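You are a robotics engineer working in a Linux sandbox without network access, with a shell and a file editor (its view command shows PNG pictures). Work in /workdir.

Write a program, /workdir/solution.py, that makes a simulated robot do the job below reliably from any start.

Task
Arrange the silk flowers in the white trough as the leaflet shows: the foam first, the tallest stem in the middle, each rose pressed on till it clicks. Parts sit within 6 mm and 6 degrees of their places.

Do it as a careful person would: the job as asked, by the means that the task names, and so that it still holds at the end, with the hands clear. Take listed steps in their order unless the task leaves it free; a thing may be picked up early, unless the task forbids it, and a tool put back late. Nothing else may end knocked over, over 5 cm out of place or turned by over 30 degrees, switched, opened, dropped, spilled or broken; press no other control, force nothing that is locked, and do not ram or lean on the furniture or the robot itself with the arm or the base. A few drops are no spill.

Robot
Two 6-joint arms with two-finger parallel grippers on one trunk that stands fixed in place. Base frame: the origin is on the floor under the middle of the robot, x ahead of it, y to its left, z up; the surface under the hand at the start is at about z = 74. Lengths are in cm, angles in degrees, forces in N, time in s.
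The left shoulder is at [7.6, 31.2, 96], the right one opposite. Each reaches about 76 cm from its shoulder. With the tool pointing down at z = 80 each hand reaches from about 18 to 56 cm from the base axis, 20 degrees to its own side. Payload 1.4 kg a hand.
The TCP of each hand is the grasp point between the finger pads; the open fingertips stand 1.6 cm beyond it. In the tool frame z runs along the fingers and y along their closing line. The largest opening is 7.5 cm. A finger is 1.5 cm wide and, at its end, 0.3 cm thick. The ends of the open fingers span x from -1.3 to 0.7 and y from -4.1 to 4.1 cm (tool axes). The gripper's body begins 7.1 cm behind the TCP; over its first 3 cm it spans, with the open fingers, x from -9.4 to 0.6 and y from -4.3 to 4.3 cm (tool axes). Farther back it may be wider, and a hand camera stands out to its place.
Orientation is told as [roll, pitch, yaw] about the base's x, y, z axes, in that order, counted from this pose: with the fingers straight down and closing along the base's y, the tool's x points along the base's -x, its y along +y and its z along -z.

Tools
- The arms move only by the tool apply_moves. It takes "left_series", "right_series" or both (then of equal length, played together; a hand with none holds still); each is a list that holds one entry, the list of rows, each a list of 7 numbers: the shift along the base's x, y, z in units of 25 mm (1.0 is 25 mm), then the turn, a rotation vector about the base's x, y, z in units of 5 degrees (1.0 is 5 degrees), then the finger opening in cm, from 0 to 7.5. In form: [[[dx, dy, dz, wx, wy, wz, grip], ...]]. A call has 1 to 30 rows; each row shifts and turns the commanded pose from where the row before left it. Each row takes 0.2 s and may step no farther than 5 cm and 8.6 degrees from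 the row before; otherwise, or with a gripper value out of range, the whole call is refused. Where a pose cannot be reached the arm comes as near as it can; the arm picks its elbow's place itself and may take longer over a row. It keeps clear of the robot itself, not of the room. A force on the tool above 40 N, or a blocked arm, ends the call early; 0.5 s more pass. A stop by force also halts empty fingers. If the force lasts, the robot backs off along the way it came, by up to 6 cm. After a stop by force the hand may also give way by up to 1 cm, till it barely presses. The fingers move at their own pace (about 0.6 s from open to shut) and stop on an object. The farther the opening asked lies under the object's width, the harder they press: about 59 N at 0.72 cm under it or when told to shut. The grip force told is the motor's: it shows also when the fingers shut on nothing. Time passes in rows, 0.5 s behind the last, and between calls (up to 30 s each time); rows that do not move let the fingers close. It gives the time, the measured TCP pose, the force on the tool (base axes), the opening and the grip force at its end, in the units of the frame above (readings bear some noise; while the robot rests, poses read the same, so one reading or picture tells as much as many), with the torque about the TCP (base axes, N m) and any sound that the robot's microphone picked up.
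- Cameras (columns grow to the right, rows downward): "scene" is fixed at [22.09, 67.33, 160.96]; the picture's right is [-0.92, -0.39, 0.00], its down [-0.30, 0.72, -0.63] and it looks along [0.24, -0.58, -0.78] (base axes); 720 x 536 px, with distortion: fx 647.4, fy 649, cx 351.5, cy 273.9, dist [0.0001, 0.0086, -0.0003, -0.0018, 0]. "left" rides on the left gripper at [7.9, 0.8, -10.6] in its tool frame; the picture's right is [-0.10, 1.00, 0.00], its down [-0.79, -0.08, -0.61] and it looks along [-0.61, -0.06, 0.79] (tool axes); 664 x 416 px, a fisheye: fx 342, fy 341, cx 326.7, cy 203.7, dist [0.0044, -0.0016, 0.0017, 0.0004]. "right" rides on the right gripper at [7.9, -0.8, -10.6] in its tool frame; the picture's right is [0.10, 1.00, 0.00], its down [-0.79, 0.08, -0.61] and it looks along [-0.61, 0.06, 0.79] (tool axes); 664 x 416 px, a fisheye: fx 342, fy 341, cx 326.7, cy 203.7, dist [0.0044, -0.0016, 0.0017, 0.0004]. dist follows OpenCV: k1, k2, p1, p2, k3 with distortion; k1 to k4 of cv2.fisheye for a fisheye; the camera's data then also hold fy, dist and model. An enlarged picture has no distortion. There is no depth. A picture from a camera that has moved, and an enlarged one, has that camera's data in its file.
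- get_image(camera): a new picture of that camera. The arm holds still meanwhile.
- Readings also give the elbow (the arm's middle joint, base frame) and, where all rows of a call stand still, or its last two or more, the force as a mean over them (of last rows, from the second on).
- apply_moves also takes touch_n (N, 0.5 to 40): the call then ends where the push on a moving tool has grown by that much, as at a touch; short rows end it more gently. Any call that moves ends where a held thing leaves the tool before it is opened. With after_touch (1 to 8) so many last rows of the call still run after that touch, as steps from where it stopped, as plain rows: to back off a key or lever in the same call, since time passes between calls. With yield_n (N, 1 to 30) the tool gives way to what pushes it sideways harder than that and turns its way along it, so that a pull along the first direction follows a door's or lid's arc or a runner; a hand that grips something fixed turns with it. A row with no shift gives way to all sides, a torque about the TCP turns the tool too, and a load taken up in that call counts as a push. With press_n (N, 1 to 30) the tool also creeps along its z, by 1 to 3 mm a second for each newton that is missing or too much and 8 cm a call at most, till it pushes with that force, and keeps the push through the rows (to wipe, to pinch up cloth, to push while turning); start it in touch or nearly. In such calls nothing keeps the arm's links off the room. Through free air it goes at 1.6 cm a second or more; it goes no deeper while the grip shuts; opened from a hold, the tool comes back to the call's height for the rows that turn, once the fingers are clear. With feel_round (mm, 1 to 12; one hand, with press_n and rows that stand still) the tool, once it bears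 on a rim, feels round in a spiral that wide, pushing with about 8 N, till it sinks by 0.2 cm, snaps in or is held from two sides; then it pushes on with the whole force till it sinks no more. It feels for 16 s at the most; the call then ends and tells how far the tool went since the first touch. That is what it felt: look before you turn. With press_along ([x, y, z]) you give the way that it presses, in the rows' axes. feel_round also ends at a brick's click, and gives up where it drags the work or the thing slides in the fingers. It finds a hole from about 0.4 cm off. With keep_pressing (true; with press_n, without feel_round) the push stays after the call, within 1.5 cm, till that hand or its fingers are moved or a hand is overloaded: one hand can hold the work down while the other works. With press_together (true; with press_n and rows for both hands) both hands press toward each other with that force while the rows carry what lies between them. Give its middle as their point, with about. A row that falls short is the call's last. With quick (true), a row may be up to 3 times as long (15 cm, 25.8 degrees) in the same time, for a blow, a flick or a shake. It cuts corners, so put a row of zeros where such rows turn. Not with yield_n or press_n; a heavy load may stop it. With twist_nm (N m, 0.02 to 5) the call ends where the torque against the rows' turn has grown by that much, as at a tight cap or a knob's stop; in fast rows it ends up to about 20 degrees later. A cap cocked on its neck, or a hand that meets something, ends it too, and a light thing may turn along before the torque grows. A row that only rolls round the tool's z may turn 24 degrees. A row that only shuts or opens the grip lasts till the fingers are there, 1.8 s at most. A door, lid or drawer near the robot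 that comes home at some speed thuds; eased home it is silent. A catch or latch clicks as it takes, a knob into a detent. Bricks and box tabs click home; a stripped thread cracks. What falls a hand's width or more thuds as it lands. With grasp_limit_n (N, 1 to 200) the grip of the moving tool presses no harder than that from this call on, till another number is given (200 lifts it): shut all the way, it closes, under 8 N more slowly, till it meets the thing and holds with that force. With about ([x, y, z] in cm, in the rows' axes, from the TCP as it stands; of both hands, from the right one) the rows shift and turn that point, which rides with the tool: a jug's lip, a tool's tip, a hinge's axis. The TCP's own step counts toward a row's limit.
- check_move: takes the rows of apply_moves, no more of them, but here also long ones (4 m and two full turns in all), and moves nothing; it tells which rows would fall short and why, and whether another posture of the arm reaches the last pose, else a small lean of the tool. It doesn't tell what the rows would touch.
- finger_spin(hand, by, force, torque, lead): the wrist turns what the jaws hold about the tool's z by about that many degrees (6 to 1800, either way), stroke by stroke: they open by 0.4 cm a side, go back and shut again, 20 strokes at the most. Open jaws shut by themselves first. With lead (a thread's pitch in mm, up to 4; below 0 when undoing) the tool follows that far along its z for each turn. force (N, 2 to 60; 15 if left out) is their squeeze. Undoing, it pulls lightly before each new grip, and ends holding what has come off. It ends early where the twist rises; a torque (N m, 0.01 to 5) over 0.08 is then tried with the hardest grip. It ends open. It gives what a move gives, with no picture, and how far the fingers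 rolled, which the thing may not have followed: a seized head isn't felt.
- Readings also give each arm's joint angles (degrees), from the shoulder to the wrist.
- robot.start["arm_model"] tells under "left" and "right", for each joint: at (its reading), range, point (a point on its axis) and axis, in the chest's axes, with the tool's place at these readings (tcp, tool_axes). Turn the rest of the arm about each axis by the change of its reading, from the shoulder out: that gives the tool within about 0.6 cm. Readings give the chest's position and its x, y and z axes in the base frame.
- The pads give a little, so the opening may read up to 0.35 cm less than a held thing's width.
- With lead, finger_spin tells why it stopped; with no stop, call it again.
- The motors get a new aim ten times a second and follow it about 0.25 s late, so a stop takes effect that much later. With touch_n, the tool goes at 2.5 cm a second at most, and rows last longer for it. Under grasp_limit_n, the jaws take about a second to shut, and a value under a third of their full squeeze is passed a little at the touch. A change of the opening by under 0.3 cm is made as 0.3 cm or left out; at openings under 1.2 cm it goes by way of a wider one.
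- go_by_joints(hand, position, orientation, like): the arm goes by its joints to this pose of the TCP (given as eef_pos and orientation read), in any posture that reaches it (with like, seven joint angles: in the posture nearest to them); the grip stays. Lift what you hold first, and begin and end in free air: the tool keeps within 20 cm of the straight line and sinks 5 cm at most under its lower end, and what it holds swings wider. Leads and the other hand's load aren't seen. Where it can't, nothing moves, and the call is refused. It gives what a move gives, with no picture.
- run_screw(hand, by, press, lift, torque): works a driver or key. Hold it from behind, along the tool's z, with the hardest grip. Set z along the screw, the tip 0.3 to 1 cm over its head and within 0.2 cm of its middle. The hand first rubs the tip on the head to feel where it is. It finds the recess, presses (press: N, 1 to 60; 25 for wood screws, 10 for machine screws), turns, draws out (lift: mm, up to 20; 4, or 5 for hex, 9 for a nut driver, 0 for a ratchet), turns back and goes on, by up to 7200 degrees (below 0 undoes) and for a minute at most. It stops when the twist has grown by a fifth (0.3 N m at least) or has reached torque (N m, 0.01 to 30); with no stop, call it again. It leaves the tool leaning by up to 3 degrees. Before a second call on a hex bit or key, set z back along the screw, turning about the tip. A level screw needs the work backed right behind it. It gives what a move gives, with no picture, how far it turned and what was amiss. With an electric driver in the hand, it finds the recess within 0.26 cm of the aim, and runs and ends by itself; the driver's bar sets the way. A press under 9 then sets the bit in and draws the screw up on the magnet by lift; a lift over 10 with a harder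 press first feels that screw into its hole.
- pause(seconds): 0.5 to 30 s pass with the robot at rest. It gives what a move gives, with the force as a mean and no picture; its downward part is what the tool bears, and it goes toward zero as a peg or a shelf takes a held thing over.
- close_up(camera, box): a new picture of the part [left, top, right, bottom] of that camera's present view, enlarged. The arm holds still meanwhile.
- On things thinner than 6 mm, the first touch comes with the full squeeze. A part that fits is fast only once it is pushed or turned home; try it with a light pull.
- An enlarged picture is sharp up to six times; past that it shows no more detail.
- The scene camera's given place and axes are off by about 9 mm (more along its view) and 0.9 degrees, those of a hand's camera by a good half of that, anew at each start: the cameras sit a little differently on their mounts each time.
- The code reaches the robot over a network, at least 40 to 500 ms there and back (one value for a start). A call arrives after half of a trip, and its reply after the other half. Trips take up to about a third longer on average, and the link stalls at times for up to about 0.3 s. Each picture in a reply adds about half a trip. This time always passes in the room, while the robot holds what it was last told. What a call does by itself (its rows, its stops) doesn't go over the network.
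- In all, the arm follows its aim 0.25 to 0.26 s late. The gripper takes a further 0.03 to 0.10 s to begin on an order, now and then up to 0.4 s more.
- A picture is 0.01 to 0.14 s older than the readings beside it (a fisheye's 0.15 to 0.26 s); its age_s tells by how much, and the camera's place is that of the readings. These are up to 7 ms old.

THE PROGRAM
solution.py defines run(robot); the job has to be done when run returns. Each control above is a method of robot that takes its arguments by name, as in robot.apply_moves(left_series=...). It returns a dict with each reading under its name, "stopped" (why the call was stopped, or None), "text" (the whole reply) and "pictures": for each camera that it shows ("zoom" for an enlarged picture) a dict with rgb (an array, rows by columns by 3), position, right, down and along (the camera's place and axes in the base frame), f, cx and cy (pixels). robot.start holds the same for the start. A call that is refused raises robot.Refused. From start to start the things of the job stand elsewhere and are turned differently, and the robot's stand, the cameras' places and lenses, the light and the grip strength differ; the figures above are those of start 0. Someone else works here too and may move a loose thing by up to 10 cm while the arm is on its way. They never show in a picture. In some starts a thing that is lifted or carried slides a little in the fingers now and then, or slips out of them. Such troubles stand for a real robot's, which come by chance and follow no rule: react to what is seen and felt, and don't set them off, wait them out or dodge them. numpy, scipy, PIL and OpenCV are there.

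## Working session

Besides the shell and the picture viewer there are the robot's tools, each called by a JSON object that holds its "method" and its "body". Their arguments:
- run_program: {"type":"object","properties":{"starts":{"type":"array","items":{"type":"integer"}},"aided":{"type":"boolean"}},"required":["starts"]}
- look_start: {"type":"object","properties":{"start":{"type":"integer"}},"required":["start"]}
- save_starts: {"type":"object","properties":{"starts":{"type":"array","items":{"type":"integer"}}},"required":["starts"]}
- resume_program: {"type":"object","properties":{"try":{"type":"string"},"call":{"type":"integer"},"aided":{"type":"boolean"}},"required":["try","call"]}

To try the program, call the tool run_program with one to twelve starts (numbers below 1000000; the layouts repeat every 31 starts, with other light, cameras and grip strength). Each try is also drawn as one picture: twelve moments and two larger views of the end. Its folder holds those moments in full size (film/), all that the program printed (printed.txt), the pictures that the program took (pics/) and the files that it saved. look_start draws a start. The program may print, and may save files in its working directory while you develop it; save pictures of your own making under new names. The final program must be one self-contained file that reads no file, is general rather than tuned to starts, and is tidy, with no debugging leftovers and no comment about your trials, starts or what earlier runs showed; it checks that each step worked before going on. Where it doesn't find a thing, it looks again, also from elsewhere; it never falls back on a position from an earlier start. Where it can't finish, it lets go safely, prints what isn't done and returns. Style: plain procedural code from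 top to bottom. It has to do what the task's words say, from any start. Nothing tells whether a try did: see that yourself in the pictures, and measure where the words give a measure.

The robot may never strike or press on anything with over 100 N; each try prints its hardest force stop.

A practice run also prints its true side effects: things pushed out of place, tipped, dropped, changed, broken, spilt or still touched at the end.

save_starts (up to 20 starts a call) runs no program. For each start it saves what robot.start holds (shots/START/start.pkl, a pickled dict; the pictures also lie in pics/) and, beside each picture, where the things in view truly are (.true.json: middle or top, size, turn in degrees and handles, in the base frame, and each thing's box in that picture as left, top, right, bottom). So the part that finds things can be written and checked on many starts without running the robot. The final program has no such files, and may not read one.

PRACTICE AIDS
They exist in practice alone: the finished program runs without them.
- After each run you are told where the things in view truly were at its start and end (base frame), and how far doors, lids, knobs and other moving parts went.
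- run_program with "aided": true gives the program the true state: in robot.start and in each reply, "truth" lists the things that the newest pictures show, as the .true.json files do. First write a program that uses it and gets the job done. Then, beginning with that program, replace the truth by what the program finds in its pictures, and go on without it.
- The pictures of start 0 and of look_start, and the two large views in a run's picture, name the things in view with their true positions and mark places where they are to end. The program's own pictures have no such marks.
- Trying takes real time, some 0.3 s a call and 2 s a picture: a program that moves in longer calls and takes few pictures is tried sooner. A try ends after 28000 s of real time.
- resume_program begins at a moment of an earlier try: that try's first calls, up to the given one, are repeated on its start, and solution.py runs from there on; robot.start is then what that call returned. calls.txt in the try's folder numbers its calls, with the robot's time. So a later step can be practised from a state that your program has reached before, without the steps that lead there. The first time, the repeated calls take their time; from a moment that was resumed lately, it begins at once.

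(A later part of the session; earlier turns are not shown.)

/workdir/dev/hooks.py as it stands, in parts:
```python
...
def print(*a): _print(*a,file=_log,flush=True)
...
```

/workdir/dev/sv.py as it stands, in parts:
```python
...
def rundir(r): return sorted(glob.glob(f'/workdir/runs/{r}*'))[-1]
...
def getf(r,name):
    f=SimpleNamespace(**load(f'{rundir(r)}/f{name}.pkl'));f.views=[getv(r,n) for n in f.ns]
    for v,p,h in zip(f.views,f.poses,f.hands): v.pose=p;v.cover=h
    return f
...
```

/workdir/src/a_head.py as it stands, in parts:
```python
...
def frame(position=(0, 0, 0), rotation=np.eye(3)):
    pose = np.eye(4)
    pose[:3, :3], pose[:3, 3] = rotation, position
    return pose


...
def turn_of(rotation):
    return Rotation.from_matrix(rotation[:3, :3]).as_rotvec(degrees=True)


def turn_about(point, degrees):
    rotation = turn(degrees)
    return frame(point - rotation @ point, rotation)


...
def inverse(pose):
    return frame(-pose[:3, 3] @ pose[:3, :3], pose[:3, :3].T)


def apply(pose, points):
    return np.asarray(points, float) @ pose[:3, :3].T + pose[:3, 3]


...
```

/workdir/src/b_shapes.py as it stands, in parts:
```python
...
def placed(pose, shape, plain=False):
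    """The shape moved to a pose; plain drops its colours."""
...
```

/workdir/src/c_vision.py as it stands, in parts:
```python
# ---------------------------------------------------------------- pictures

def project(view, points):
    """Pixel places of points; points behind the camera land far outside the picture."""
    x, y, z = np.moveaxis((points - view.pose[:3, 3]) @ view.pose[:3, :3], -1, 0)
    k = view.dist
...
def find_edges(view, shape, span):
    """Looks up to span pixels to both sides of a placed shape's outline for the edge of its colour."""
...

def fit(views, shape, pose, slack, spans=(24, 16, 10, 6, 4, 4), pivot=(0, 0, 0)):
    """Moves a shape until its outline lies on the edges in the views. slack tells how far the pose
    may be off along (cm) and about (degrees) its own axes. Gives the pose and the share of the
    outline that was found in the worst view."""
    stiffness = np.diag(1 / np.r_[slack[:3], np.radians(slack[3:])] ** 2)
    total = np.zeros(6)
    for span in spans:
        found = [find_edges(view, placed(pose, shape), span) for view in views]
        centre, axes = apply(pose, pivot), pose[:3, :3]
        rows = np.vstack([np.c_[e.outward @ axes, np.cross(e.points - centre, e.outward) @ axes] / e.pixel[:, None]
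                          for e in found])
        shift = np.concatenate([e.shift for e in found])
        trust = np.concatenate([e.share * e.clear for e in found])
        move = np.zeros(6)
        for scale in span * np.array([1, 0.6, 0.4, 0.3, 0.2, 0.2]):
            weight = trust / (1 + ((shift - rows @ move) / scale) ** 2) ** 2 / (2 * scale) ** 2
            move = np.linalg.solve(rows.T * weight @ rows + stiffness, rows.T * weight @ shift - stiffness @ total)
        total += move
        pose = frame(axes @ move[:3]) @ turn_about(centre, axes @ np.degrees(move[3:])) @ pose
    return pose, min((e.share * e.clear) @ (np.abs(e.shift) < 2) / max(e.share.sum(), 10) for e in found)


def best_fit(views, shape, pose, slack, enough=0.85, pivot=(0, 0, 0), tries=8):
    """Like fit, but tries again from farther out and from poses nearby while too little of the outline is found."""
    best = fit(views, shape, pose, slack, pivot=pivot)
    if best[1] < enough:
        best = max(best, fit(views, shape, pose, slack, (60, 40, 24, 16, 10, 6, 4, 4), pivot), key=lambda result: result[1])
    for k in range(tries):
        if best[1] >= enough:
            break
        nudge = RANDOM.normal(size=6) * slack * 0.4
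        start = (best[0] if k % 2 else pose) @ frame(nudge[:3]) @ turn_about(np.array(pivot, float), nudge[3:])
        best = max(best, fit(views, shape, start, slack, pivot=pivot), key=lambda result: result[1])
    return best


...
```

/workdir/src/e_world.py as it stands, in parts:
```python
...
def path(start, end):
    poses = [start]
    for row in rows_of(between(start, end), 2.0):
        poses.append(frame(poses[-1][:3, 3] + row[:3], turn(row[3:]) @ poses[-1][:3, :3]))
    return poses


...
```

```bash
cd /workdir; python3 - <<'E'
s=open('src/c_vision.py').read()
a=s.index('def fit(');b=s.index('def best_fit')
s=s[:a]+'''def fit(views, shape, pose, slack, spans=(24, 16, 10, 6, 4, 4), pivot=(0, 0, 0)):
    """Moves a shape until its outline lies on the edges in the views, each of which may show it a
    little bolder or thinner. slack tells how far the pose may be off along (cm) and about (degrees)
    its own axes. Gives the pose and the share of the outline that was found in the worst view."""
    stiffness = np.diag(1 / np.r_[slack[:3], np.radians(slack[3:]), [BOLD] * len(views)] ** 2)
    total = np.zeros(6 + len(views))
    for span in spans:
        found = [find_edges(view, placed(pose, shape), span) for view in views]
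        centre, axes = apply(pose, pivot), pose[:3, :3]
        rows = np.vstack([np.c_[np.c_[e.outward @ axes, np.cross(e.points - centre, e.outward) @ axes] / e.pixel[:, None],
                                np.tile(own, (len(e.points), 1))] for e, own in zip(found, np.eye(len(views)))])
        shift = np.concatenate([e.shift - bold for e, bold in zip(found, total[6:])])
        trust = np.concatenate([e.share * e.clear for e in found])
        move = np.zeros(len(total))
        for scale in span * np.array([1, 0.6, 0.4, 0.3, 0.3, 0.3]):
            weight = trust / (1 + ((shift - rows @ move) / scale) ** 2) ** 2 / (2 * scale) ** 2
            move = np.linalg.solve(rows.T * weight @ rows + stiffness, rows.T * weight @ shift - stiffness @ total)
        total += move
        pose = frame(axes @ move[:3]) @ turn_about(centre, axes @ np.degrees(move[3:6])) @ pose
    fit.bold = total[6:]
    return pose, min((e.share * e.clear) @ (np.abs(e.shift - bold) < 2) / max(e.share.sum(), 10)
                     for e, bold in zip(found, total[6:]))


'''+s[b:]
s=s.replace('# ---------------------------------------------------------------- pictures\n','# ---------------------------------------------------------------- pictures\n\nBOLD = 0.6\n\n')
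open('src/c_vision.py','w').write(s)
E
cat > tmp/t3.py <<'E'
exec(open('dev/sv.py').read().split("if __name__")[0])
for run in ('020','029'):
  for fn in sorted(glob.glob(rundir(run)+'/f[0-9]*.pkl')):
    name=os.path.basename(fn)[1:-4];f=getf(run,name)
    if f.shape[0].colour not in ('stem','green') and int(name[:3])%5: continue
    pivot=f.a[1] if len(f.a)>1 else (0,0,0)
    p,q=fit(f.views,f.shape,f.guess,f.slack,pivot=pivot)
    print(run,name,len(f.ns),f.shape[0].colour,'q %.2f -> %.2f'%(f.q,q),apply(p,pivot)-apply(f.pose,pivot),turn_of(p@inverse(f.pose)).round(1),fit.bold, 'px %.3f'%(np.linalg.norm(apply(p,pivot)-f.views[0].pose[:3,3])/f.views[0].f))
E
python3 tmp/t3.py
```

```text
020 005_0 1 white q 0.77 -> 0.77 [ 0.1   0.03 -0.15] [-0.  -0.2 -0.1] [0.38] px 0.109
020 005_1 1 white q 0.77 -> 0.77 [ 0.1   0.03 -0.15] [ 0.  -0.1 -0.1] [0.39] px 0.109
020 010_0 1 white q 0.96 -> 0.96 [-0.01 -0.01  0.01] [-0.  0. -0.] [-0.05] px 0.061
020 015_0 1 white q 1.00 -> 1.00 [-0. -0.  0.] [0. 0. 0.] [-0.01] px 0.070
020 015_1 2 foam q 0.99 -> 0.98 [-0.03  0.   -0.01] [-0.   0.4 -0.1] [0.23 0.12] px 0.057
020 019_0 1 stem q 0.99 -> 0.98 [-0.13  0.01  0.08] [0.  0.3 0. ] [-0.3] px 0.015
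020 020_0 1 foam q 0.98 -> 0.98 [ 0.05  0.1  -0.09] [0.1 0.  0.1] [0.07] px 0.053
020 021_1 2 stem q 0.95 -> 0.95 [-0.    0.    0.01] [-0. -0.  0.] [-0.15  0.28] px 0.039
020 023_1 2 stem q 0.97 -> 0.97 [-0. -0.  0.] [ 0. -0.  0.] [ 0.24 -0.12] px 0.031
020 025_0 1 foam q 1.00 -> 1.00 [-0.  0. -0.] [0. 0. 0.] [0.04] px 0.039
020 025_1 2 stem q 1.00 -> 1.00 [ 0.    0.01 -0.01] [-0.1  0.  -0. ] [-0.    0.34] px 0.032
020 027_0 1 stem q 0.74 -> 0.72 [-0.04 -0.    0.03] [ 0.   0.9 -0. ] [-0.33] px 0.014
020 029_1 2 stem q 1.00 -> 1.00 [0.   0.   0.01] [-0.  0. -0.] [ 0.21 -0.09] px 0.034
020 030_0 1 foam q 1.00 -> 1.00 [-0.   -0.01  0.  ] [-0. -0. -0.] [-0.] px 0.048
020 031_1 2 stem q 1.00 -> 1.00 [-0.   -0.01  0.01] [ 0. -0.  0.] [-0.    0.24] px 0.034
020 033_1 2 stem q 0.97 -> 1.00 [-0.01 -0.02 -0.  ] [ 0.1 -0.1  0. ] [0.39 0.13] px 0.027
020 035_0 1 stem q 1.00 -> 1.00 [ 0.1   0.04 -0.02] [ 0.1 -0.2  0. ] [0.22] px 0.017
020 037_1 2 stem q 1.00 -> 0.99 [-0. -0.  0.] [-0.  0.  0.] [-0.14  0.21] px 0.034
020 039_1 2 stem q 0.96 -> 0.96 [-0.   -0.    0.02] [-0.  0.  0.] [ 0.42 -0.12] px 0.030
020 040_0 1 foam q 0.99 -> 0.99 [-0.01 -0.02  0.02] [-0. -0. -0.] [-0.05] px 0.032
020 041_1 2 stem q 1.00 -> 1.00 [ 0.01  0.01 -0.02] [-0.1  0.1 -0. ] [0.07 0.51] px 0.027
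020 043_0 1 stem q 0.94 -> 0.96 [ 0.07 -0.08 -0.02] [-0.3 -0.3  0. ] [0.3] px 0.018
020 045_0 1 foam q 0.99 -> 0.99 [-0.01 -0.    0.  ] [-0.   0.1 -0. ] [0.04] px 0.082
020 045_1 2 stem q 0.98 -> 0.98 [-0.   -0.    0.01] [ 0. -0.  0.] [0.09 0.06] px 0.052
020 047_1 2 stem q 0.99 -> 1.00 [0.01 0.01 0.02] [-0.1  0.1 -0. ] [0.27 0.39] px 0.024
020 049_1 2 stem q 0.98 -> 0.98 [0.   0.   0.02] [-0.1  0.  -0. ] [0.4  0.22] px 0.024
020 050_0 1 foam q 1.00 -> 1.00 [ 0.01 -0.01  0.  ] [-0.  -0.1 -0. ] [-0.07] px 0.029
020 051_1 2 stem q 0.97 -> 0.99 [ 0.03  0.04 -0.01] [-0.4  0.4  0. ] [0.42 0.39] px 0.021
020 053_0 1 stem q 0.75 -> 0.00 [ 0.12  0.25 -0.18] [-0.4 -1.3  0. ] [0.] px 0.015
020 055_0 1 foam q 0.97 -> 0.97 [-0.02 -0.03  0.03] [-0.  0. -0.] [-0.04] px 0.033
020 055_1 2 stem q 0.93 -> 0.93 [-0.01 -0.    0.01] [-0.1 -0.  -0. ] [ 0.52 -0.11] px 0.027
020 057_1 2 stem q 0.81 -> 0.97 [ 0.03  0.06 -0.03] [-0.6  0.3  0. ] [0.16 0.7 ] px 0.022
029 090_0 1 wood q 0.98 -> 0.98 [ 0.  0. -0.] [-0.  0. -0.] [0.01] px 0.102
029 092_0 1 stem q 0.94 -> 0.93 [ 0.05  0.   -0.02] [0.1 0.  0. ] [0.15] px 0.018
029 093_0 1 stem q 0.98 -> 0.99 [ 0.18 -0.22 -0.07] [-0. -0.  0.] [0.21] px 0.025
029 093_1 2 green q 1.00 -> 1.00 [-0.  0. -0.] [ 0.1 -0.   0. ] [-0.28  0.09] px 0.016
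029 094_0 1 stem q 0.88 -> 0.94 [ 0.2   0.01 -0.1 ] [ 0.  -0.1 -0. ] [0.25] px 0.017
029 095_0 1 stem q 0.99 -> 0.99 [ 0.08 -0.1  -0.03] [-0. -0.  0.] [0.18] px 0.021
029 095_1 2 green q 0.61 -> 0.59 [ 0.    0.01 -0.01] [-0.8  0.7  0. ] [-0.25  0.07] px 0.016
029 096_0 1 stem q 0.94 -> 0.94 [ 0.09  0.   -0.03] [-0.  -0.1 -0. ] [0.21] px 0.015
029 097_0 1 stem q 0.97 -> 0.97 [ 0.06 -0.08 -0.03] [-0.  0.  0.] [0.12] px 0.019
029 097_1 2 green q 0.93 -> 0.94 [ 0.01 -0.01 -0.  ] [-0.1  0.1 -0. ] [-0.16 -0.13] px 0.014
029 100_0 1 stem q 1.00 -> 0.97 [-0.  0. -0.] [-0.  0. -0.] [0.02] px 0.020
029 101_0 1 stem q 1.00 -> 1.00 [ 0.47 -0.17 -0.14] [ 0.  -0.1  0. ] [0.42] px 0.025
029 101_1 2 green q 0.97 -> 0.99 [-0.   -0.    0.01] [ 0.2 -0.1  0. ] [ 0.24 -0.05] px 0.017
029 102_0 1 stem q 0.97 -> 0.98 [-0.05 -0.06  0.04] [-0.1 -0.  -0. ] [-0.25] px 0.016
029 103_0 1 stem q 1.00 -> 1.00 [ 0.41 -0.15 -0.12] [ 0.  -0.1  0. ] [0.46] px 0.020
029 103_1 2 green q 0.98 -> 0.98 [ 0. -0.  0.] [ 0.1 -0.1  0. ] [-0.02 -0.04] px 0.015
029 104_0 1 stem q 0.85 -> 0.87 [-0.13 -0.15  0.07] [0.  0.1 0. ] [-0.26] px 0.014
029 105_0 1 stem q 0.94 -> 0.94 [ 0.27 -0.1  -0.08] [-0. -0. -0.] [0.43] px 0.019
029 105_1 2 green q 0.78 -> 0.82 [-0.  0.  0.] [ 0.1 -0.  -0. ] [0.16 0.05] px 0.014
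029 109_1 2 stem q 0.98 -> 0.84 [ 0.06  0.03 -0.68] [-0.2  0.2 -0. ] [ 0.3  -0.03] px 0.026
029 110_0 1 foam q 0.98 -> 0.98 [ 0. -0.  0.] [-0. -0. -0.] [-0.02] px 0.039
029 111_1 2 stem q 0.98 -> 0.98 [-0.02 -0.03  0.01] [ 0.1 -0.1  0. ] [0.09 0.23] px 0.023
029 113_1 2 stem q 0.98 -> 0.98 [-0.01 -0.02  0.01] [ 0.1 -0.1 -0. ] [0.23 0.11] px 0.023
029 115_0 1 foam q 0.96 -> 0.96 [-0. -0.  0.] [-0. -0. -0.] [-0.] px 0.030
029 115_1 2 stem q 0.86 -> 0.86 [-0.   -0.01  0.  ] [-0.  0. -0.] [-0.01  0.1 ] px 0.020
029 119_1 2 stem q 0.65 -> 0.73 [ 0.06  0.07 -0.  ] [-0.4  0.3 -0. ] [-0.21 -0.01] px 0.033
029 120_0 1 foam q 0.99 -> 0.99 [-0.   -0.01  0.01] [-0. -0. -0.] [-0.07] px 0.033
029 121_1 2 stem q 0.54 -> 0.55 [0.02 0.05 0.01] [-0.4  0.1  0. ] [-0.05 -0.34] px 0.035
```

```bash
cd /workdir; ls; wc -l src/*.py dev/*.py; cat src/a_head.py src/b_shapes.py
```

```text
dev
pics
runs
shots
solution.py
src
start0
tmp
   70 src/a_head.py
  105 src/b_shapes.py
  239 src/c_vision.py
  147 src/d_motion.py
   98 src/e_world.py
  152 src/f_look.py
  287 src/g_steps.py
   69 dev/base.py
    6 dev/build.py
   36 dev/hooks.py
   35 dev/kin.py
   44 dev/models.py
   41 dev/sv.py
   24 dev/vis.py
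   34 dev/x1.py
   27 dev/x2.py
   24 dev/x3.py
   30 dev/x4.py
 1468 total
"""Arrange the silk flowers in the trough as the leaflet shows. Lengths are in cm."""
from types import SimpleNamespace

import cv2
import numpy as np
from scipy.spatial import ConvexHull
from scipy.spatial.transform import Rotation

UP = np.array([0.0, 0.0, 1.0])
TABLE = 74.0
RANDOM = np.random.default_rng(0)


# ---------------------------------------------------------------- poses (4 x 4 matrices)

def unit(v):
    return v / (np.linalg.norm(v, axis=-1, keepdims=True) + 1e-12)


def frame(position=(0, 0, 0), rotation=np.eye(3)):
    pose = np.eye(4)
    pose[:3, :3], pose[:3, 3] = rotation, position
    return pose


def turn(degrees):
    """The rotation matrix of a rotation vector."""
    return Rotation.from_rotvec(np.asarray(degrees, float), degrees=True).as_matrix()


def turn_of(rotation):
    return Rotation.from_matrix(rotation[:3, :3]).as_rotvec(degrees=True)


def turn_about(point, degrees):
    rotation = turn(degrees)
    return frame(point - rotation @ point, rotation)


def turn_between(a, b):
    """The shortest rotation vector that takes direction a to direction b."""
    axis = np.cross(a, b)
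    return unit(axis) * np.degrees(np.arctan2(np.linalg.norm(axis), a @ b))


def inverse(pose):
    return frame(-pose[:3, 3] @ pose[:3, :3], pose[:3, :3].T)


def apply(pose, points):
    return np.asarray(points, float) @ pose[:3, :3].T + pose[:3, 3]


def on_table(x, y, yaw):
    return frame((x, y, TABLE), turn((0, 0, yaw)))


def heading(v):
    return np.degrees(np.arctan2(v[1], v[0]))


def towards(azimuth):
    return np.array([np.cos(np.radians(azimuth)), np.sin(np.radians(azimuth)), 0.0])


def tool_pose(position, azimuth, tilt):
    """The tool with its fingers swung up by tilt from straight down, towards azimuth."""
    return frame(position, turn((0, 0, azimuth)) @ turn((0, -tilt, 0)) @ np.diag([-1.0, 1.0, -1.0]))


# ---------------------------------------------------------------- shapes (lists of convex pieces)

def piece(points, colour=None):
    """A convex piece. Without a colour it only hides things and is in the way."""
    points = np.asarray(points, float)
    hull = ConvexHull(points)
    edges = np.array([(*np.delete(corners, k), face, other)
                      for face, (corners, others) in enumerate(zip(hull.simplices, hull.neighbors))
                      for k, other in enumerate(others) if face < other])
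    return SimpleNamespace(points=points, planes=hull.equations, edges=edges, colour=colour)


def placed(pose, shape, plain=False):
    """The shape moved to a pose; plain drops its colours."""
    moved = []
    for p in shape:
        normals = p.planes[:, :3] @ pose[:3, :3].T
        planes = np.c_[normals, p.planes[:, 3] - normals @ pose[:3, 3]]
        moved.append(SimpleNamespace(points=apply(pose, p.points), planes=planes, edges=p.edges,
                                     colour=None if plain else p.colour))
    return moved


def corners(shape, pose):
    return apply(pose, np.vstack([p.points for p in shape]))


def lathe(profile, colour=None, at=(0, 0), sides=20):
    """A round piece from (radius, height) pairs."""
    angles = np.arange(sides) * 2 * np.pi / sides
    return piece([(at[0] + r * np.cos(a), at[1] + r * np.sin(a), z) for r, z in profile for a in angles], colour)


def slab(length, width, low, high, corner, colour=None, bevel=0.0):
    """An upright box with rounded corners and bevelled rims."""
    arc = np.radians([0, 30, 60, 90])
    levels = [(bevel, low), (0, low + bevel), (0, high - bevel), (bevel, high)]
    return piece([(sx * (length / 2 - corner + (corner - inset) * np.cos(a)),
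                   sy * (width / 2 - corner + (corner - inset) * np.sin(a)), z)
                  for inset, z in levels for sx in (-1, 1) for sy in (-1, 1) for a in arc], colour)


def box(xs, ys, zs, colour=None):
    return piece([(x, y, z) for x in xs for y in ys for z in zs], colour)


def stem_shape(length):
    """A stem from its foot up: shaft, knob and pin."""
    return [lathe([(0.2, 0), (0.29, 0.2), (0.29, length - 2.8)], "stem"),
            lathe([(0.29, length - 2.9), (0.63, length - 2.1), (0.63, length - 0.9)], "green"),
            lathe([(0.25, length - 0.9), (0.25, length)], sides=6)]


def rose_shape(colour):
    """A rose from its foot up: socket, sepals and bloom."""
    return [lathe([(0.58, 0), (0.625, 0.05), (0.625, 1.2)], "green"),
            lathe([(0.7, 0.95), (1.7, 1.2), (1.7, 1.8)], sides=10),
            lathe([(1.0, 1.7), (1.9, 2.9), (1.8, 3.3), (0.6, 4.0)], colour, sides=10)]


def gripper_shape(opening):
    """The hand in its tool frame, a little larger than it is."""
    shape = [box((-9.4, 0.9), (-5, 5), (-10, -6.5)), box((-8, -0.5), (-3.5, 3.5), (-26, -10)),
             box((-1, 9.3), (-2.2, 2.2), (-13, -9.3))]
    root = [(0.7, -1, 0.9), (-3, -1, 0.7)]
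    for side in (-1, 1):
        for corners in (root + [(0.7, 1.75, 0.35), (-0.6, 1.75, 0.35)],
                        root + [(0.7, -7, 3.6), (-9.4, -7, 3.6), (-9.4, -5.3, 2)]):
            shape.append(piece([(x, side * (opening / 2 + y), z) for x, z, thick in corners for y in (-0.05, thick)]))
    return shape


def fingertips_shape(opening):
    """The exact ends of the fingers in the tool frame; a plain block hides their cut."""
    corners = [(0.6, 1.6, 0.27), (-0.47, 1.6, 0.27), (0.6, -0.9, 0.72), (-2.67, -0.9, 0.45)]
    shape = []
    for side in (-1, 1):
        shape.append(piece([(x, side * (opening / 2 + y), z) for x, z, thick in corners for y in (0, thick)], "dark"))
        shape.append(box((-6, 0.9), (side * (opening / 2 - 1), side * (opening / 2 + 2)), (-4, -0.7)))
    return shape


SOCKET = rose_shape(None)

FOAM_WIDTH, FOAM_HEIGHT, DEPTH = 5.4, 6.62, 3.55
HOLES = (-13.2, -9.2, -4.6, 0.0, 4.6, 9.2, 13.2)
FOAM = [slab(29.2, FOAM_WIDTH, 0, FOAM_HEIGHT, 0.4, "foam")] + [
    lathe([(0.825, FOAM_HEIGHT), (0.825, FOAM_HEIGHT + 0.02)], "white", (x, 0), 12) for x in HOLES]

RIM, FLOOR = 5.7, 0.67
TROUGH = [slab(30.8, 7.0, 0, RIM, 0.8, "white", 0.29)] + [
    box((-14.6, 14.6), (side * 3.5, side * 3.52), (z - 0.11, z + 0.11), "stripe") for side in (-1, 1) for z in (1.27, 4.48)]

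SPRIG_LENGTH = 12.9
SPRIG = [lathe([(0.2, 0), (0.29, 0.2), (0.29, 7.0)], "stem"),
         lathe([(0.6, 6.4), (1.7, 7.2), (1.6, 9.5), (0.9, SPRIG_LENGTH)], sides=8)]

SEAT = 1.3
TUBES = ((7.5, 4.5), (0, 4.5), (-7.5, 4.5), (3.75, -0.5), (-3.75, -0.5), (7.5, -5.5), (-7.5, -5.5))
STEM_STAND = [slab(20, 15.6, 0, 1.2, 0.2, "wood", 0.13)] + [lathe([(1.05, 1.2), (1.05, 4.15)], "wood", at) for at in TUBES]

CUPS = ((-3.5, -3.5), (3.5, -3.5), (-7, 4), (0, 4), (7, 4))
ROSE_STAND = [slab(20, 14, 0, 1.2, 0.2, "wood", 0.13)] + [lathe([(1.28, 1.2), (1.28, 2.1)], "wood", at) for at in CUPS]
```

```bash
cd /workdir; cat src/c_vision.py src/d_motion.py
```

```text
# ---------------------------------------------------------------- pictures

BOLD = 0.6


def project(view, points):
    """Pixel places of points; points behind the camera land far outside the picture."""
    x, y, z = np.moveaxis((points - view.pose[:3, 3]) @ view.pose[:3, :3], -1, 0)
    k = view.dist
    if view.model == "fisheye":
        r = np.hypot(x, y) + 1e-9
        t = np.arctan2(r, z)
        t2 = t * t
        scale = t * (1 + t2 * (k[0] + t2 * (k[1] + t2 * (k[2] + t2 * k[3])))) / r
    else:
        scale = 1 / np.maximum(z, 1e-3)
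        if k is not None:
            r2 = np.minimum((x * x + y * y) * scale * scale, 1.0)
            scale = scale * (1 + r2 * (k[0] + r2 * k[1]))
    return np.stack([view.cx + view.f * x * scale, view.cy + view.fy * y * scale], -1)


def in_picture(view, pixels, margin=1):
    height, width = view.rgb.shape[:2]
    return np.all((pixels >= margin) & (pixels <= (width - 1 - margin, height - 1 - margin)), -1)


def sample(image, pixels):
    return cv2.remap(image, pixels.astype(np.float32), None, cv2.INTER_LINEAR, borderMode=cv2.BORDER_REPLICATE)


def likeness(rgb, colour):
    """How well white-balanced pixels match a named colour, from 0 to 1."""
    def above(value, limit, softness):
        return np.clip(0.5 + (value - limit) / (2 * softness), 0, 1)

    logs = np.log(rgb + 4)
    red, yellow, light = logs[..., 0] - logs[..., 1], logs[..., 1] - logs[..., 2], logs[..., 1]
    green = above(-red, 0.13, 0.08)
    if colour == "green":
        return green * above(yellow, 0.05, 0.1)
    if colour == "foam":
        return green * above(yellow, 0.05, 0.1) * above(-yellow, -0.62, 0.1)
    if colour == "stem":
        return green * above(yellow, 0.56, 0.12)
    if colour == "white":
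        return above(-np.abs(red - 0.04), -0.15, 0.07) * above(-np.abs(yellow - 0.03), -0.24, 0.07) * above(light, 3.8, 0.3)
    if colour == "wood":
        return above(red, 0.04, 0.06) * above(yellow - red + 0.07 * (light - 4.4), 0.075, 0.075) * above(yellow, 0.2, 0.08)
    if colour == "stripe":
        return above(cv2.morphologyEx(light, cv2.MORPH_BLACKHAT, np.ones((1, 13))), 0.14, 0.08)
    if colour == "blue":
        return above(-yellow, 0.25, 0.12)
    if colour == "pink":
        return above(red - yellow, 0.5, 0.2)
    return above(-light, -4.1, 0.6)


def first_hit(shape, eye, points):
    """On the line from eye through each point: how far (cm) beyond the point a piece is first met, and its index."""
    distance, sights = np.linalg.norm(points - eye, axis=1), unit(points - eye)
    depth, which = np.full(len(points), np.inf), np.full(len(points), -1)
    for k, p in enumerate(shape):
        middle = p.points.mean(0)
        spread = np.sum((p.points - middle) ** 2, 1).max()
        near = np.flatnonzero(np.sum((middle - eye) ** 2) - (sights @ (middle - eye)) ** 2 < spread)
        if len(near):
            gap, rate = -(p.planes[:, :3] @ eye + p.planes[:, 3]), sights[near] @ p.planes[:, :3].T
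            t = gap / np.where(np.abs(rate) < 1e-12, 1e-12, rate)
            enter = np.where(rate < 0, t, 0).max(1)
            hit = (enter > 0) & (enter < np.minimum(np.where(rate >= 0, t, np.inf).min(1), depth[near]))
            depth[near[hit]], which[near[hit]] = enter[hit], k
    return depth - distance, which


def blocked(shape, eye, points, slack=0.15):
    """Which points lie behind a piece of the shape, seen from eye."""
    return first_hit(shape, eye, points)[0] < -slack


def outline(shape, eye, pitch):
    """Points about pitch radians apart on the coloured pieces' outlines as seen from eye, each with
    its outward direction, its piece's index and its share of a full step."""
    rows = []
    for index, p in enumerate(shape):
        if p.colour is None:
            continue
        front = p.planes[:, :3] @ eye + p.planes[:, 3] > 0
        edges = p.edges[front[p.edges[:, 2]] != front[p.edges[:, 3]]]
        a, b = p.points[edges[:, 0]], p.points[edges[:, 1]]
        normal = np.cross(unit(a - eye), unit(b - eye))
        steps = np.linalg.norm(normal, axis=1) / pitch
        outward = unit(normal) * np.sign(normal @ (eye - p.points.mean(0)))[:, None]
        counts = np.ceil(steps).astype(int)
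        edge = np.repeat(np.arange(len(edges)), counts)
        along = (np.arange(len(edge)) - (np.cumsum(counts) - counts)[edge] + 0.5) / counts[edge]
        rows.append(np.c_[a[edge] + (b - a)[edge] * along[:, None], outward[edge],
                          np.full(len(edge), index), steps[edge] / counts[edge]])
    rows = np.vstack(rows)
    return rows[:, :3], rows[:, 3:6], rows[:, 6].astype(int), rows[:, 7]


def find_edges(view, shape, span):
    """Looks up to span pixels to both sides of a placed shape's outline for the edge of its colour."""
    eye = view.pose[:3, 3]
    points, outward, index, share = outline(shape, eye, 7 / view.f)
    pixel = np.linalg.norm(points - eye, axis=1) / view.f
    colours = np.array([shape[i].colour for i in index])
    scene = shape + view.cover
    kinds = np.array([{"stem": "green", None: "plain"}.get(p.colour, p.colour) for p in scene] + ["none"])
    depth, which = first_hit(scene, eye, points + outward * pixel[:, None] * 2)
    keep = in_picture(view, project(view, points), 4) & (kinds[which] != kinds[index])
    keep &= depth > np.where(kinds[which] == "plain", 0.3, -0.6)
    keep[keep] = ~blocked(scene, eye, points[keep] + outward[keep] * 0.001)
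    points, outward, index, share, pixel, colours = (a[keep] for a in (points, outward, index, share, pixel, colours))
    shift, clear = np.zeros(len(points)), np.zeros(len(points))
    if len(points):
        width = int(np.clip(span // 3, 3, 6))
        offsets = np.arange(-span - width, span + width + 1.0)
        across = points[:, None] + outward[:, None] * (pixel[:, None] * offsets)[..., None]
        along = np.cross(outward, unit(points - eye))[:, None] * pixel[:, None, None]
        rgb = np.mean([sample(view.rgb, project(view, across + k * along)) for k in (-1.5, 0, 1.5)], 0)
        match = np.zeros(rgb.shape[:2])
        for colour in set(colours):
            match[colours == colour] = likeness(rgb[colours == colour], colour)
        sums = np.cumsum(match, 1) / width
        step = 2 * sums[:, width:-width] - sums[:, :-2 * width] - sums[:, 2 * width:]
        best = np.argmax(step * (1 - 0.4 * (offsets[width:-width] / span) ** 2), 1)
        row = np.arange(len(points))
        clear = np.clip((step[row, best] - 0.25) / 0.3, 0, 1)
        near = np.clip(best[:, None] + width + np.arange(-2, 4), 0, len(offsets) - 1)
        ramp = rgb[row[:, None], near]
        change = np.maximum(np.einsum("nkc,nc->nk", np.diff(ramp, axis=1), ramp[:, -1] - ramp[:, 0]), 0) ** 2 + 1e-9
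        shift = offsets[best + width] + 0.5 + change @ np.arange(-2, 3) / change.sum(1)
    return SimpleNamespace(points=points, outward=outward, index=index, share=share, pixel=pixel,
                           shift=shift, clear=clear)


def fit(views, shape, pose, slack, spans=(24, 16, 10, 6, 4, 4), pivot=(0, 0, 0)):
    """Moves a shape until its outline lies on the edges in the views, each of which may show it a
    little bolder or thinner. slack tells how far the pose may be off along (cm) and about (degrees)
    its own axes. Gives the pose and the share of the outline that was found in the worst view."""
    stiffness = np.diag(1 / np.r_[slack[:3], np.radians(slack[3:]), [BOLD] * len(views)] ** 2)
    total = np.zeros(6 + len(views))
    for span in spans:
        found = [find_edges(view, placed(pose, shape), span) for view in views]
        centre, axes = apply(pose, pivot), pose[:3, :3]
        rows = np.vstack([np.c_[np.c_[e.outward @ axes, np.cross(e.points - centre, e.outward) @ axes] / e.pixel[:, None],
                                np.tile(own, (len(e.points), 1))] for e, own in zip(found, np.eye(len(views)))])
        shift = np.concatenate([e.shift - bold for e, bold in zip(found, total[6:])])
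        trust = np.concatenate([e.share * e.clear for e in found])
        move = np.zeros(len(total))
        for scale in span * np.array([1, 0.6, 0.4, 0.3, 0.3, 0.3]):
            weight = trust / (1 + ((shift - rows @ move) / scale) ** 2) ** 2 / (2 * scale) ** 2
            move = np.linalg.solve(rows.T * weight @ rows + stiffness, rows.T * weight @ shift - stiffness @ total)
        total += move
        pose = frame(axes @ move[:3]) @ turn_about(centre, axes @ np.degrees(move[3:6])) @ pose
    fit.bold = total[6:]
    return pose, min((e.share * e.clear) @ (np.abs(e.shift - bold) < 2) / max(e.share.sum(), 10)
                     for e, bold in zip(found, total[6:]))


def best_fit(views, shape, pose, slack, enough=0.85, pivot=(0, 0, 0), tries=8):
    """Like fit, but tries again from farther out and from poses nearby while too little of the outline is found."""
    best = fit(views, shape, pose, slack, pivot=pivot)
    if best[1] < enough:
        best = max(best, fit(views, shape, pose, slack, (60, 40, 24, 16, 10, 6, 4, 4), pivot), key=lambda result: result[1])
    for k in range(tries):
        if best[1] >= enough:
            break
        nudge = RANDOM.normal(size=6) * slack * 0.4
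        start = (best[0] if k % 2 else pose) @ frame(nudge[:3]) @ turn_about(np.array(pivot, float), nudge[3:])
        best = max(best, fit(views, shape, start, slack, pivot=pivot), key=lambda result: result[1])
    return best


def probes(shape, eye):
    """Points of a shape that should show a colour (weight above 0) or should not (below 0)."""
    distance = np.linalg.norm(eye)
    rim, outward, index, share = outline(shape, eye, 1.5 / distance)
    middles = np.array([p.points.mean(0) for p in shape])[index]
    colours = np.array([shape[i].colour for i in index])
    chosen = RANDOM.random(len(rim)) < share + 0.1
    rim, outward, index, middles, colours = (a[chosen] for a in (rim, outward, index, middles, colours))
    inner = rim - outward * np.minimum(np.sum((rim - middles) * outward, 1), RANDOM.uniform(0.4, 2, len(rim)))[:, None]
    outer = rim + outward * RANDOM.uniform(0.5, 2, (len(rim), 1))
    groups = []
    for colour in sorted(set(colours) - {"stripe"}):
        mine = colours == colour
        others = [p for p in shape if p.colour != colour]
        inside = inner[mine][~blocked(others, eye, rim[mine] - 0.3 * outward[mine], 0.5)]
        outside = outer[mine][first_hit([p for p in shape if p.colour == colour], eye, outer[mine])[1] < 0]
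        groups.append((colour, np.r_[inside, outside], np.r_[np.ones(len(inside)), -np.ones(len(outside))]))
    return groups


def search(view, shape, guess, reach, swing, lean=3.0):
    """The pose at which an upright shape best matches the colours in the view, within reach (cm) and
    swing (degrees) of the guess; lean is how far (degrees) the camera may be askew."""
    eye = view.pose[:3, 3]
    distance = np.linalg.norm(guess[:3, 3] - eye)
    maps = {p.colour: likeness(view.rgb, p.colour) for p in shape if p.colour}

    def score(poses, groups, blur):
        total = 0
        for colour, points, weights in groups:
            if len(points):
                pixels = project(view, points @ poses[:, :3, :3].transpose(0, 2, 1) + poses[:, None, :3, 3])
                total = total + (sample(blur[colour], pixels) * in_picture(view, pixels)) @ weights
        return total / sum((weights > 0).sum() for _, _, weights in groups)

    def blurred(cm):
        return {colour: cv2.GaussianBlur(m, (0, 0), cm * view.f / distance) for colour, m in maps.items()}

    coarse, fine = blurred(0.7), blurred(0.25)
    grid = np.arange(-reach, reach + 0.1, 1.5)
    shifts = np.array([frame((x, y, 0)) for x in grid for y in grid])
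    starts = []
    for yaw in np.arange(-swing, swing + 0.1, 7.5):
        pose = guess @ frame(rotation=turn((0, 0, yaw)))
        values = score(shifts @ pose, probes(shape, apply(inverse(pose), eye)), coarse)
        starts.append((values.max(), shifts[values.argmax()] @ pose))
    results = []
    for _, pose in sorted(starts, key=lambda s: -s[0])[:3]:
        groups = probes(shape, apply(inverse(pose), eye))
        mean, spread = np.zeros(6), np.diag([0.8, 0.8, 0.4 * lean, lean, lean, 4.0]) ** 2
        for k in range(10):
            tries = RANDOM.multivariate_normal(mean, spread, 300)
            poses = np.tile(pose, (len(tries), 1, 1))
            poses[:, :3, :3] = turn(tries[:, 3:]) @ pose[:3, :3]
            poses[:, :3, 3] += tries[:, :3] * (1, 1, 0) + tries[:, 2:3] * unit(eye - pose[:3, 3])
            values = score(poses, groups, coarse if k < 3 else fine) - 0.004 * np.sum(tries[:, 3:5] ** 2, 1) / lean ** 2
            elite = tries[np.argsort(-values)[:30]]
            mean, spread = elite.mean(0), 0.8 * np.cov(elite.T) + 0.3 * spread
        results.append((values.max(), poses[values.argmax()]))
    value, pose = max(results, key=lambda r: r[0])
    return pose, value


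# ---------------------------------------------------------------- the arms

class Trouble(Exception):
    """A step did not work."""


def read_pose(reading, name):
    rotation = Rotation.from_euler("xyz", reading[name + "_orientation"], degrees=True).as_matrix()
    return frame(reading[name + "_eef_pos"], rotation @ np.diag([-1.0, 1.0, -1.0]))


def camera_pose(picture):
    axes = np.array([picture["right"], picture["down"], picture["along"]]).T
    return frame(picture["position"], Rotation.from_matrix(axes).as_matrix())


def make_hand(robot, name, things):
    """A hand's state. offset and askew take its read pose to its true one; mount is its camera in the tool frame."""
    picture = robot.start["pictures"][name]
    read = read_pose(robot.start, name)
    grey = np.median(picture["rgb"][-20:-4, 230:430].reshape(-1, 3), 0)
    mount = inverse(read) @ camera_pose(picture)
    return SimpleNamespace(robot=robot, name=name, side=1 if name == "left" else -1, reply=robot.start, read=read,
                           base=np.array(robot.start["arm_model"][name]["point"][0]) * (1, 1, 0),
                           grip=7.5, width=robot.start[name + "_width"], offset=np.zeros(3), askew=np.eye(3),
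                           told_mount=mount, mount=mount, white=np.float32(grey / grey[1]), lens=picture,
                           errors=[], things=things, other=None)


def tool(hand):
    return frame(hand.read[:3, 3] + hand.offset, hand.read[:3, :3] @ hand.askew)


def correct(hand, pose):
    """Takes note of where the tool truly is."""
    hand.offset, hand.askew = pose[:3, 3] - hand.read[:3, 3], hand.read[:3, :3].T @ pose[:3, :3]
    hand.errors.append((pose, hand.offset, hand.askew))


def recall(hand, goal):
    """Takes on the errors that the arm last showed in the posture nearest to a pose."""
    def unlike(k):
        pose = hand.errors[k][0]
        return np.linalg.norm(pose[:3, 3] - goal[:3, 3]) + np.linalg.norm(turn_of(goal @ inverse(pose))) / 3 - 0.1 * k

    if hand.errors:
        _, hand.offset, hand.askew = hand.errors[min(range(len(hand.errors)), key=unlike)]


def outward(hand, point):
    """The azimuth from the arm's base to a point."""
    return heading(point - hand.base)


def reach_margin(hand, pose):
    """About how many degrees the nearest joint keeps from its end of travel at a tool pose."""
    wrist = apply(pose, (-4.4, 0, -16.6))
    plane = turn((0, 0, outward(hand, wrist)))
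    axes, (radial, _, height) = plane.T @ pose[:3, :3], (wrist - hand.base) @ plane
    yaw, pitch = np.arcsin(np.clip(axes[1, 2], -1, 1)), np.arctan2(-axes[2, 2], axes[0, 2])
    roll = np.arctan2(-axes[1, 0], axes[1, 1])
    ahead, above = radial - 2 - 7.4 * np.cos(pitch), height - 96 + 7.4 * np.sin(pitch)
    span, upper, fore = np.hypot(ahead, above), 26.4, 25.2
    if span >= upper + fore:
        return 10 * (upper + fore - span) - 25
    bend = np.degrees(np.arccos((span ** 2 - upper ** 2 - fore ** 2) / (2 * upper * fore)))
    shoulder = np.degrees(np.arctan2(ahead, above) - np.arccos((span ** 2 + upper ** 2 - fore ** 2) / (2 * span * upper)))
    elbow = bend + 13.8
    wrist_pitch = np.degrees(pitch) + 90 - shoulder - elbow
    return min(bend - 25, 172 - elbow, shoulder + 85, 86 - abs(wrist_pitch), 80 - np.degrees(abs(yaw)),
               115 - np.degrees(abs(roll)))


def note(hand, reply):
    for h in (hand, hand.other):
        h.reply, h.read, h.width = reply, read_pose(reply, h.name), reply[h.name + "_width"]


def series(hand, rows):
    """Rows of shift (cm) and turn (degrees) in the robot's units."""
    return {hand.name + "_series": [[[*map(float, row / (2.5, 2.5, 2.5, 5, 5, 5)), float(hand.grip)] for row in rows]]}


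def in_reach(hand, *poses):
    """Whether the arm can go by way of the poses without meeting its limits or the other arm."""
    rows = [between(a, b) for a, b in zip((tool(hand), *poses), poses)]
    return "fall short" not in hand.robot.check_move(**series(hand, rows))["text"]


def play(hand, rows, **options):
    """Plays rows of shift and turn. Tells why the arm stopped early, if it did."""
    for k in range(0, len(rows), 30):
        note(hand, hand.robot.apply_moves(**series(hand, rows[k:k + 30]), **options))
        if hand.reply["stopped"]:
            return hand.reply["stopped"]
    return None


def between(start, end):
    """The shift and turn from one pose to another."""
    return np.r_[end[:3, 3] - start[:3, 3], turn_of(end @ inverse(start))]


def rows_of(step, pace):
    """Rows that make a shift and turn, pace cm at a time."""
    count = int(max(np.linalg.norm(step[:3]) / pace, np.linalg.norm(step[3:]) / min(2.5 * pace, 8)) + 1)
    return [step / count] * count


def move(hand, *poses, pace=3.0):
    """Moves through free air by way of the poses."""
    rows, start = [], tool(hand)
    for pose in poses:
        rows += rows_of(between(start, pose), pace)
        start = pose
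    stopped = play(hand, rows + [np.zeros(6)])
    if stopped:
        raise Trouble(f"the {hand.name} hand was stopped on its way ({stopped})")


def settle(hand, pose, within=0.08, pivot=(0, 0, 0)):
    """Works off what the soft joints fall short of a pose, as measured at a point of the tool frame."""
    for _ in range(6):
        now = tool(hand)
        if np.linalg.norm(apply(pose, pivot) - apply(now, pivot)) < within and np.linalg.norm(turn_of(pose @ inverse(now))) < 0.8:
            break
        move(hand, pose, pace=1.0)


def open_to(hand, opening):
    hand.grip = opening
    play(hand, [np.zeros(6)] * 3)


def shut(hand, force):
    hand.grip = 0
    for _ in range(5):
        before = hand.width
        play(hand, [np.zeros(6)] * 4, grasp_limit_n=force)
        if abs(hand.width - before) < 0.05:
            break


def raised(pose, cm):
    return frame(UP * cm) @ pose
```

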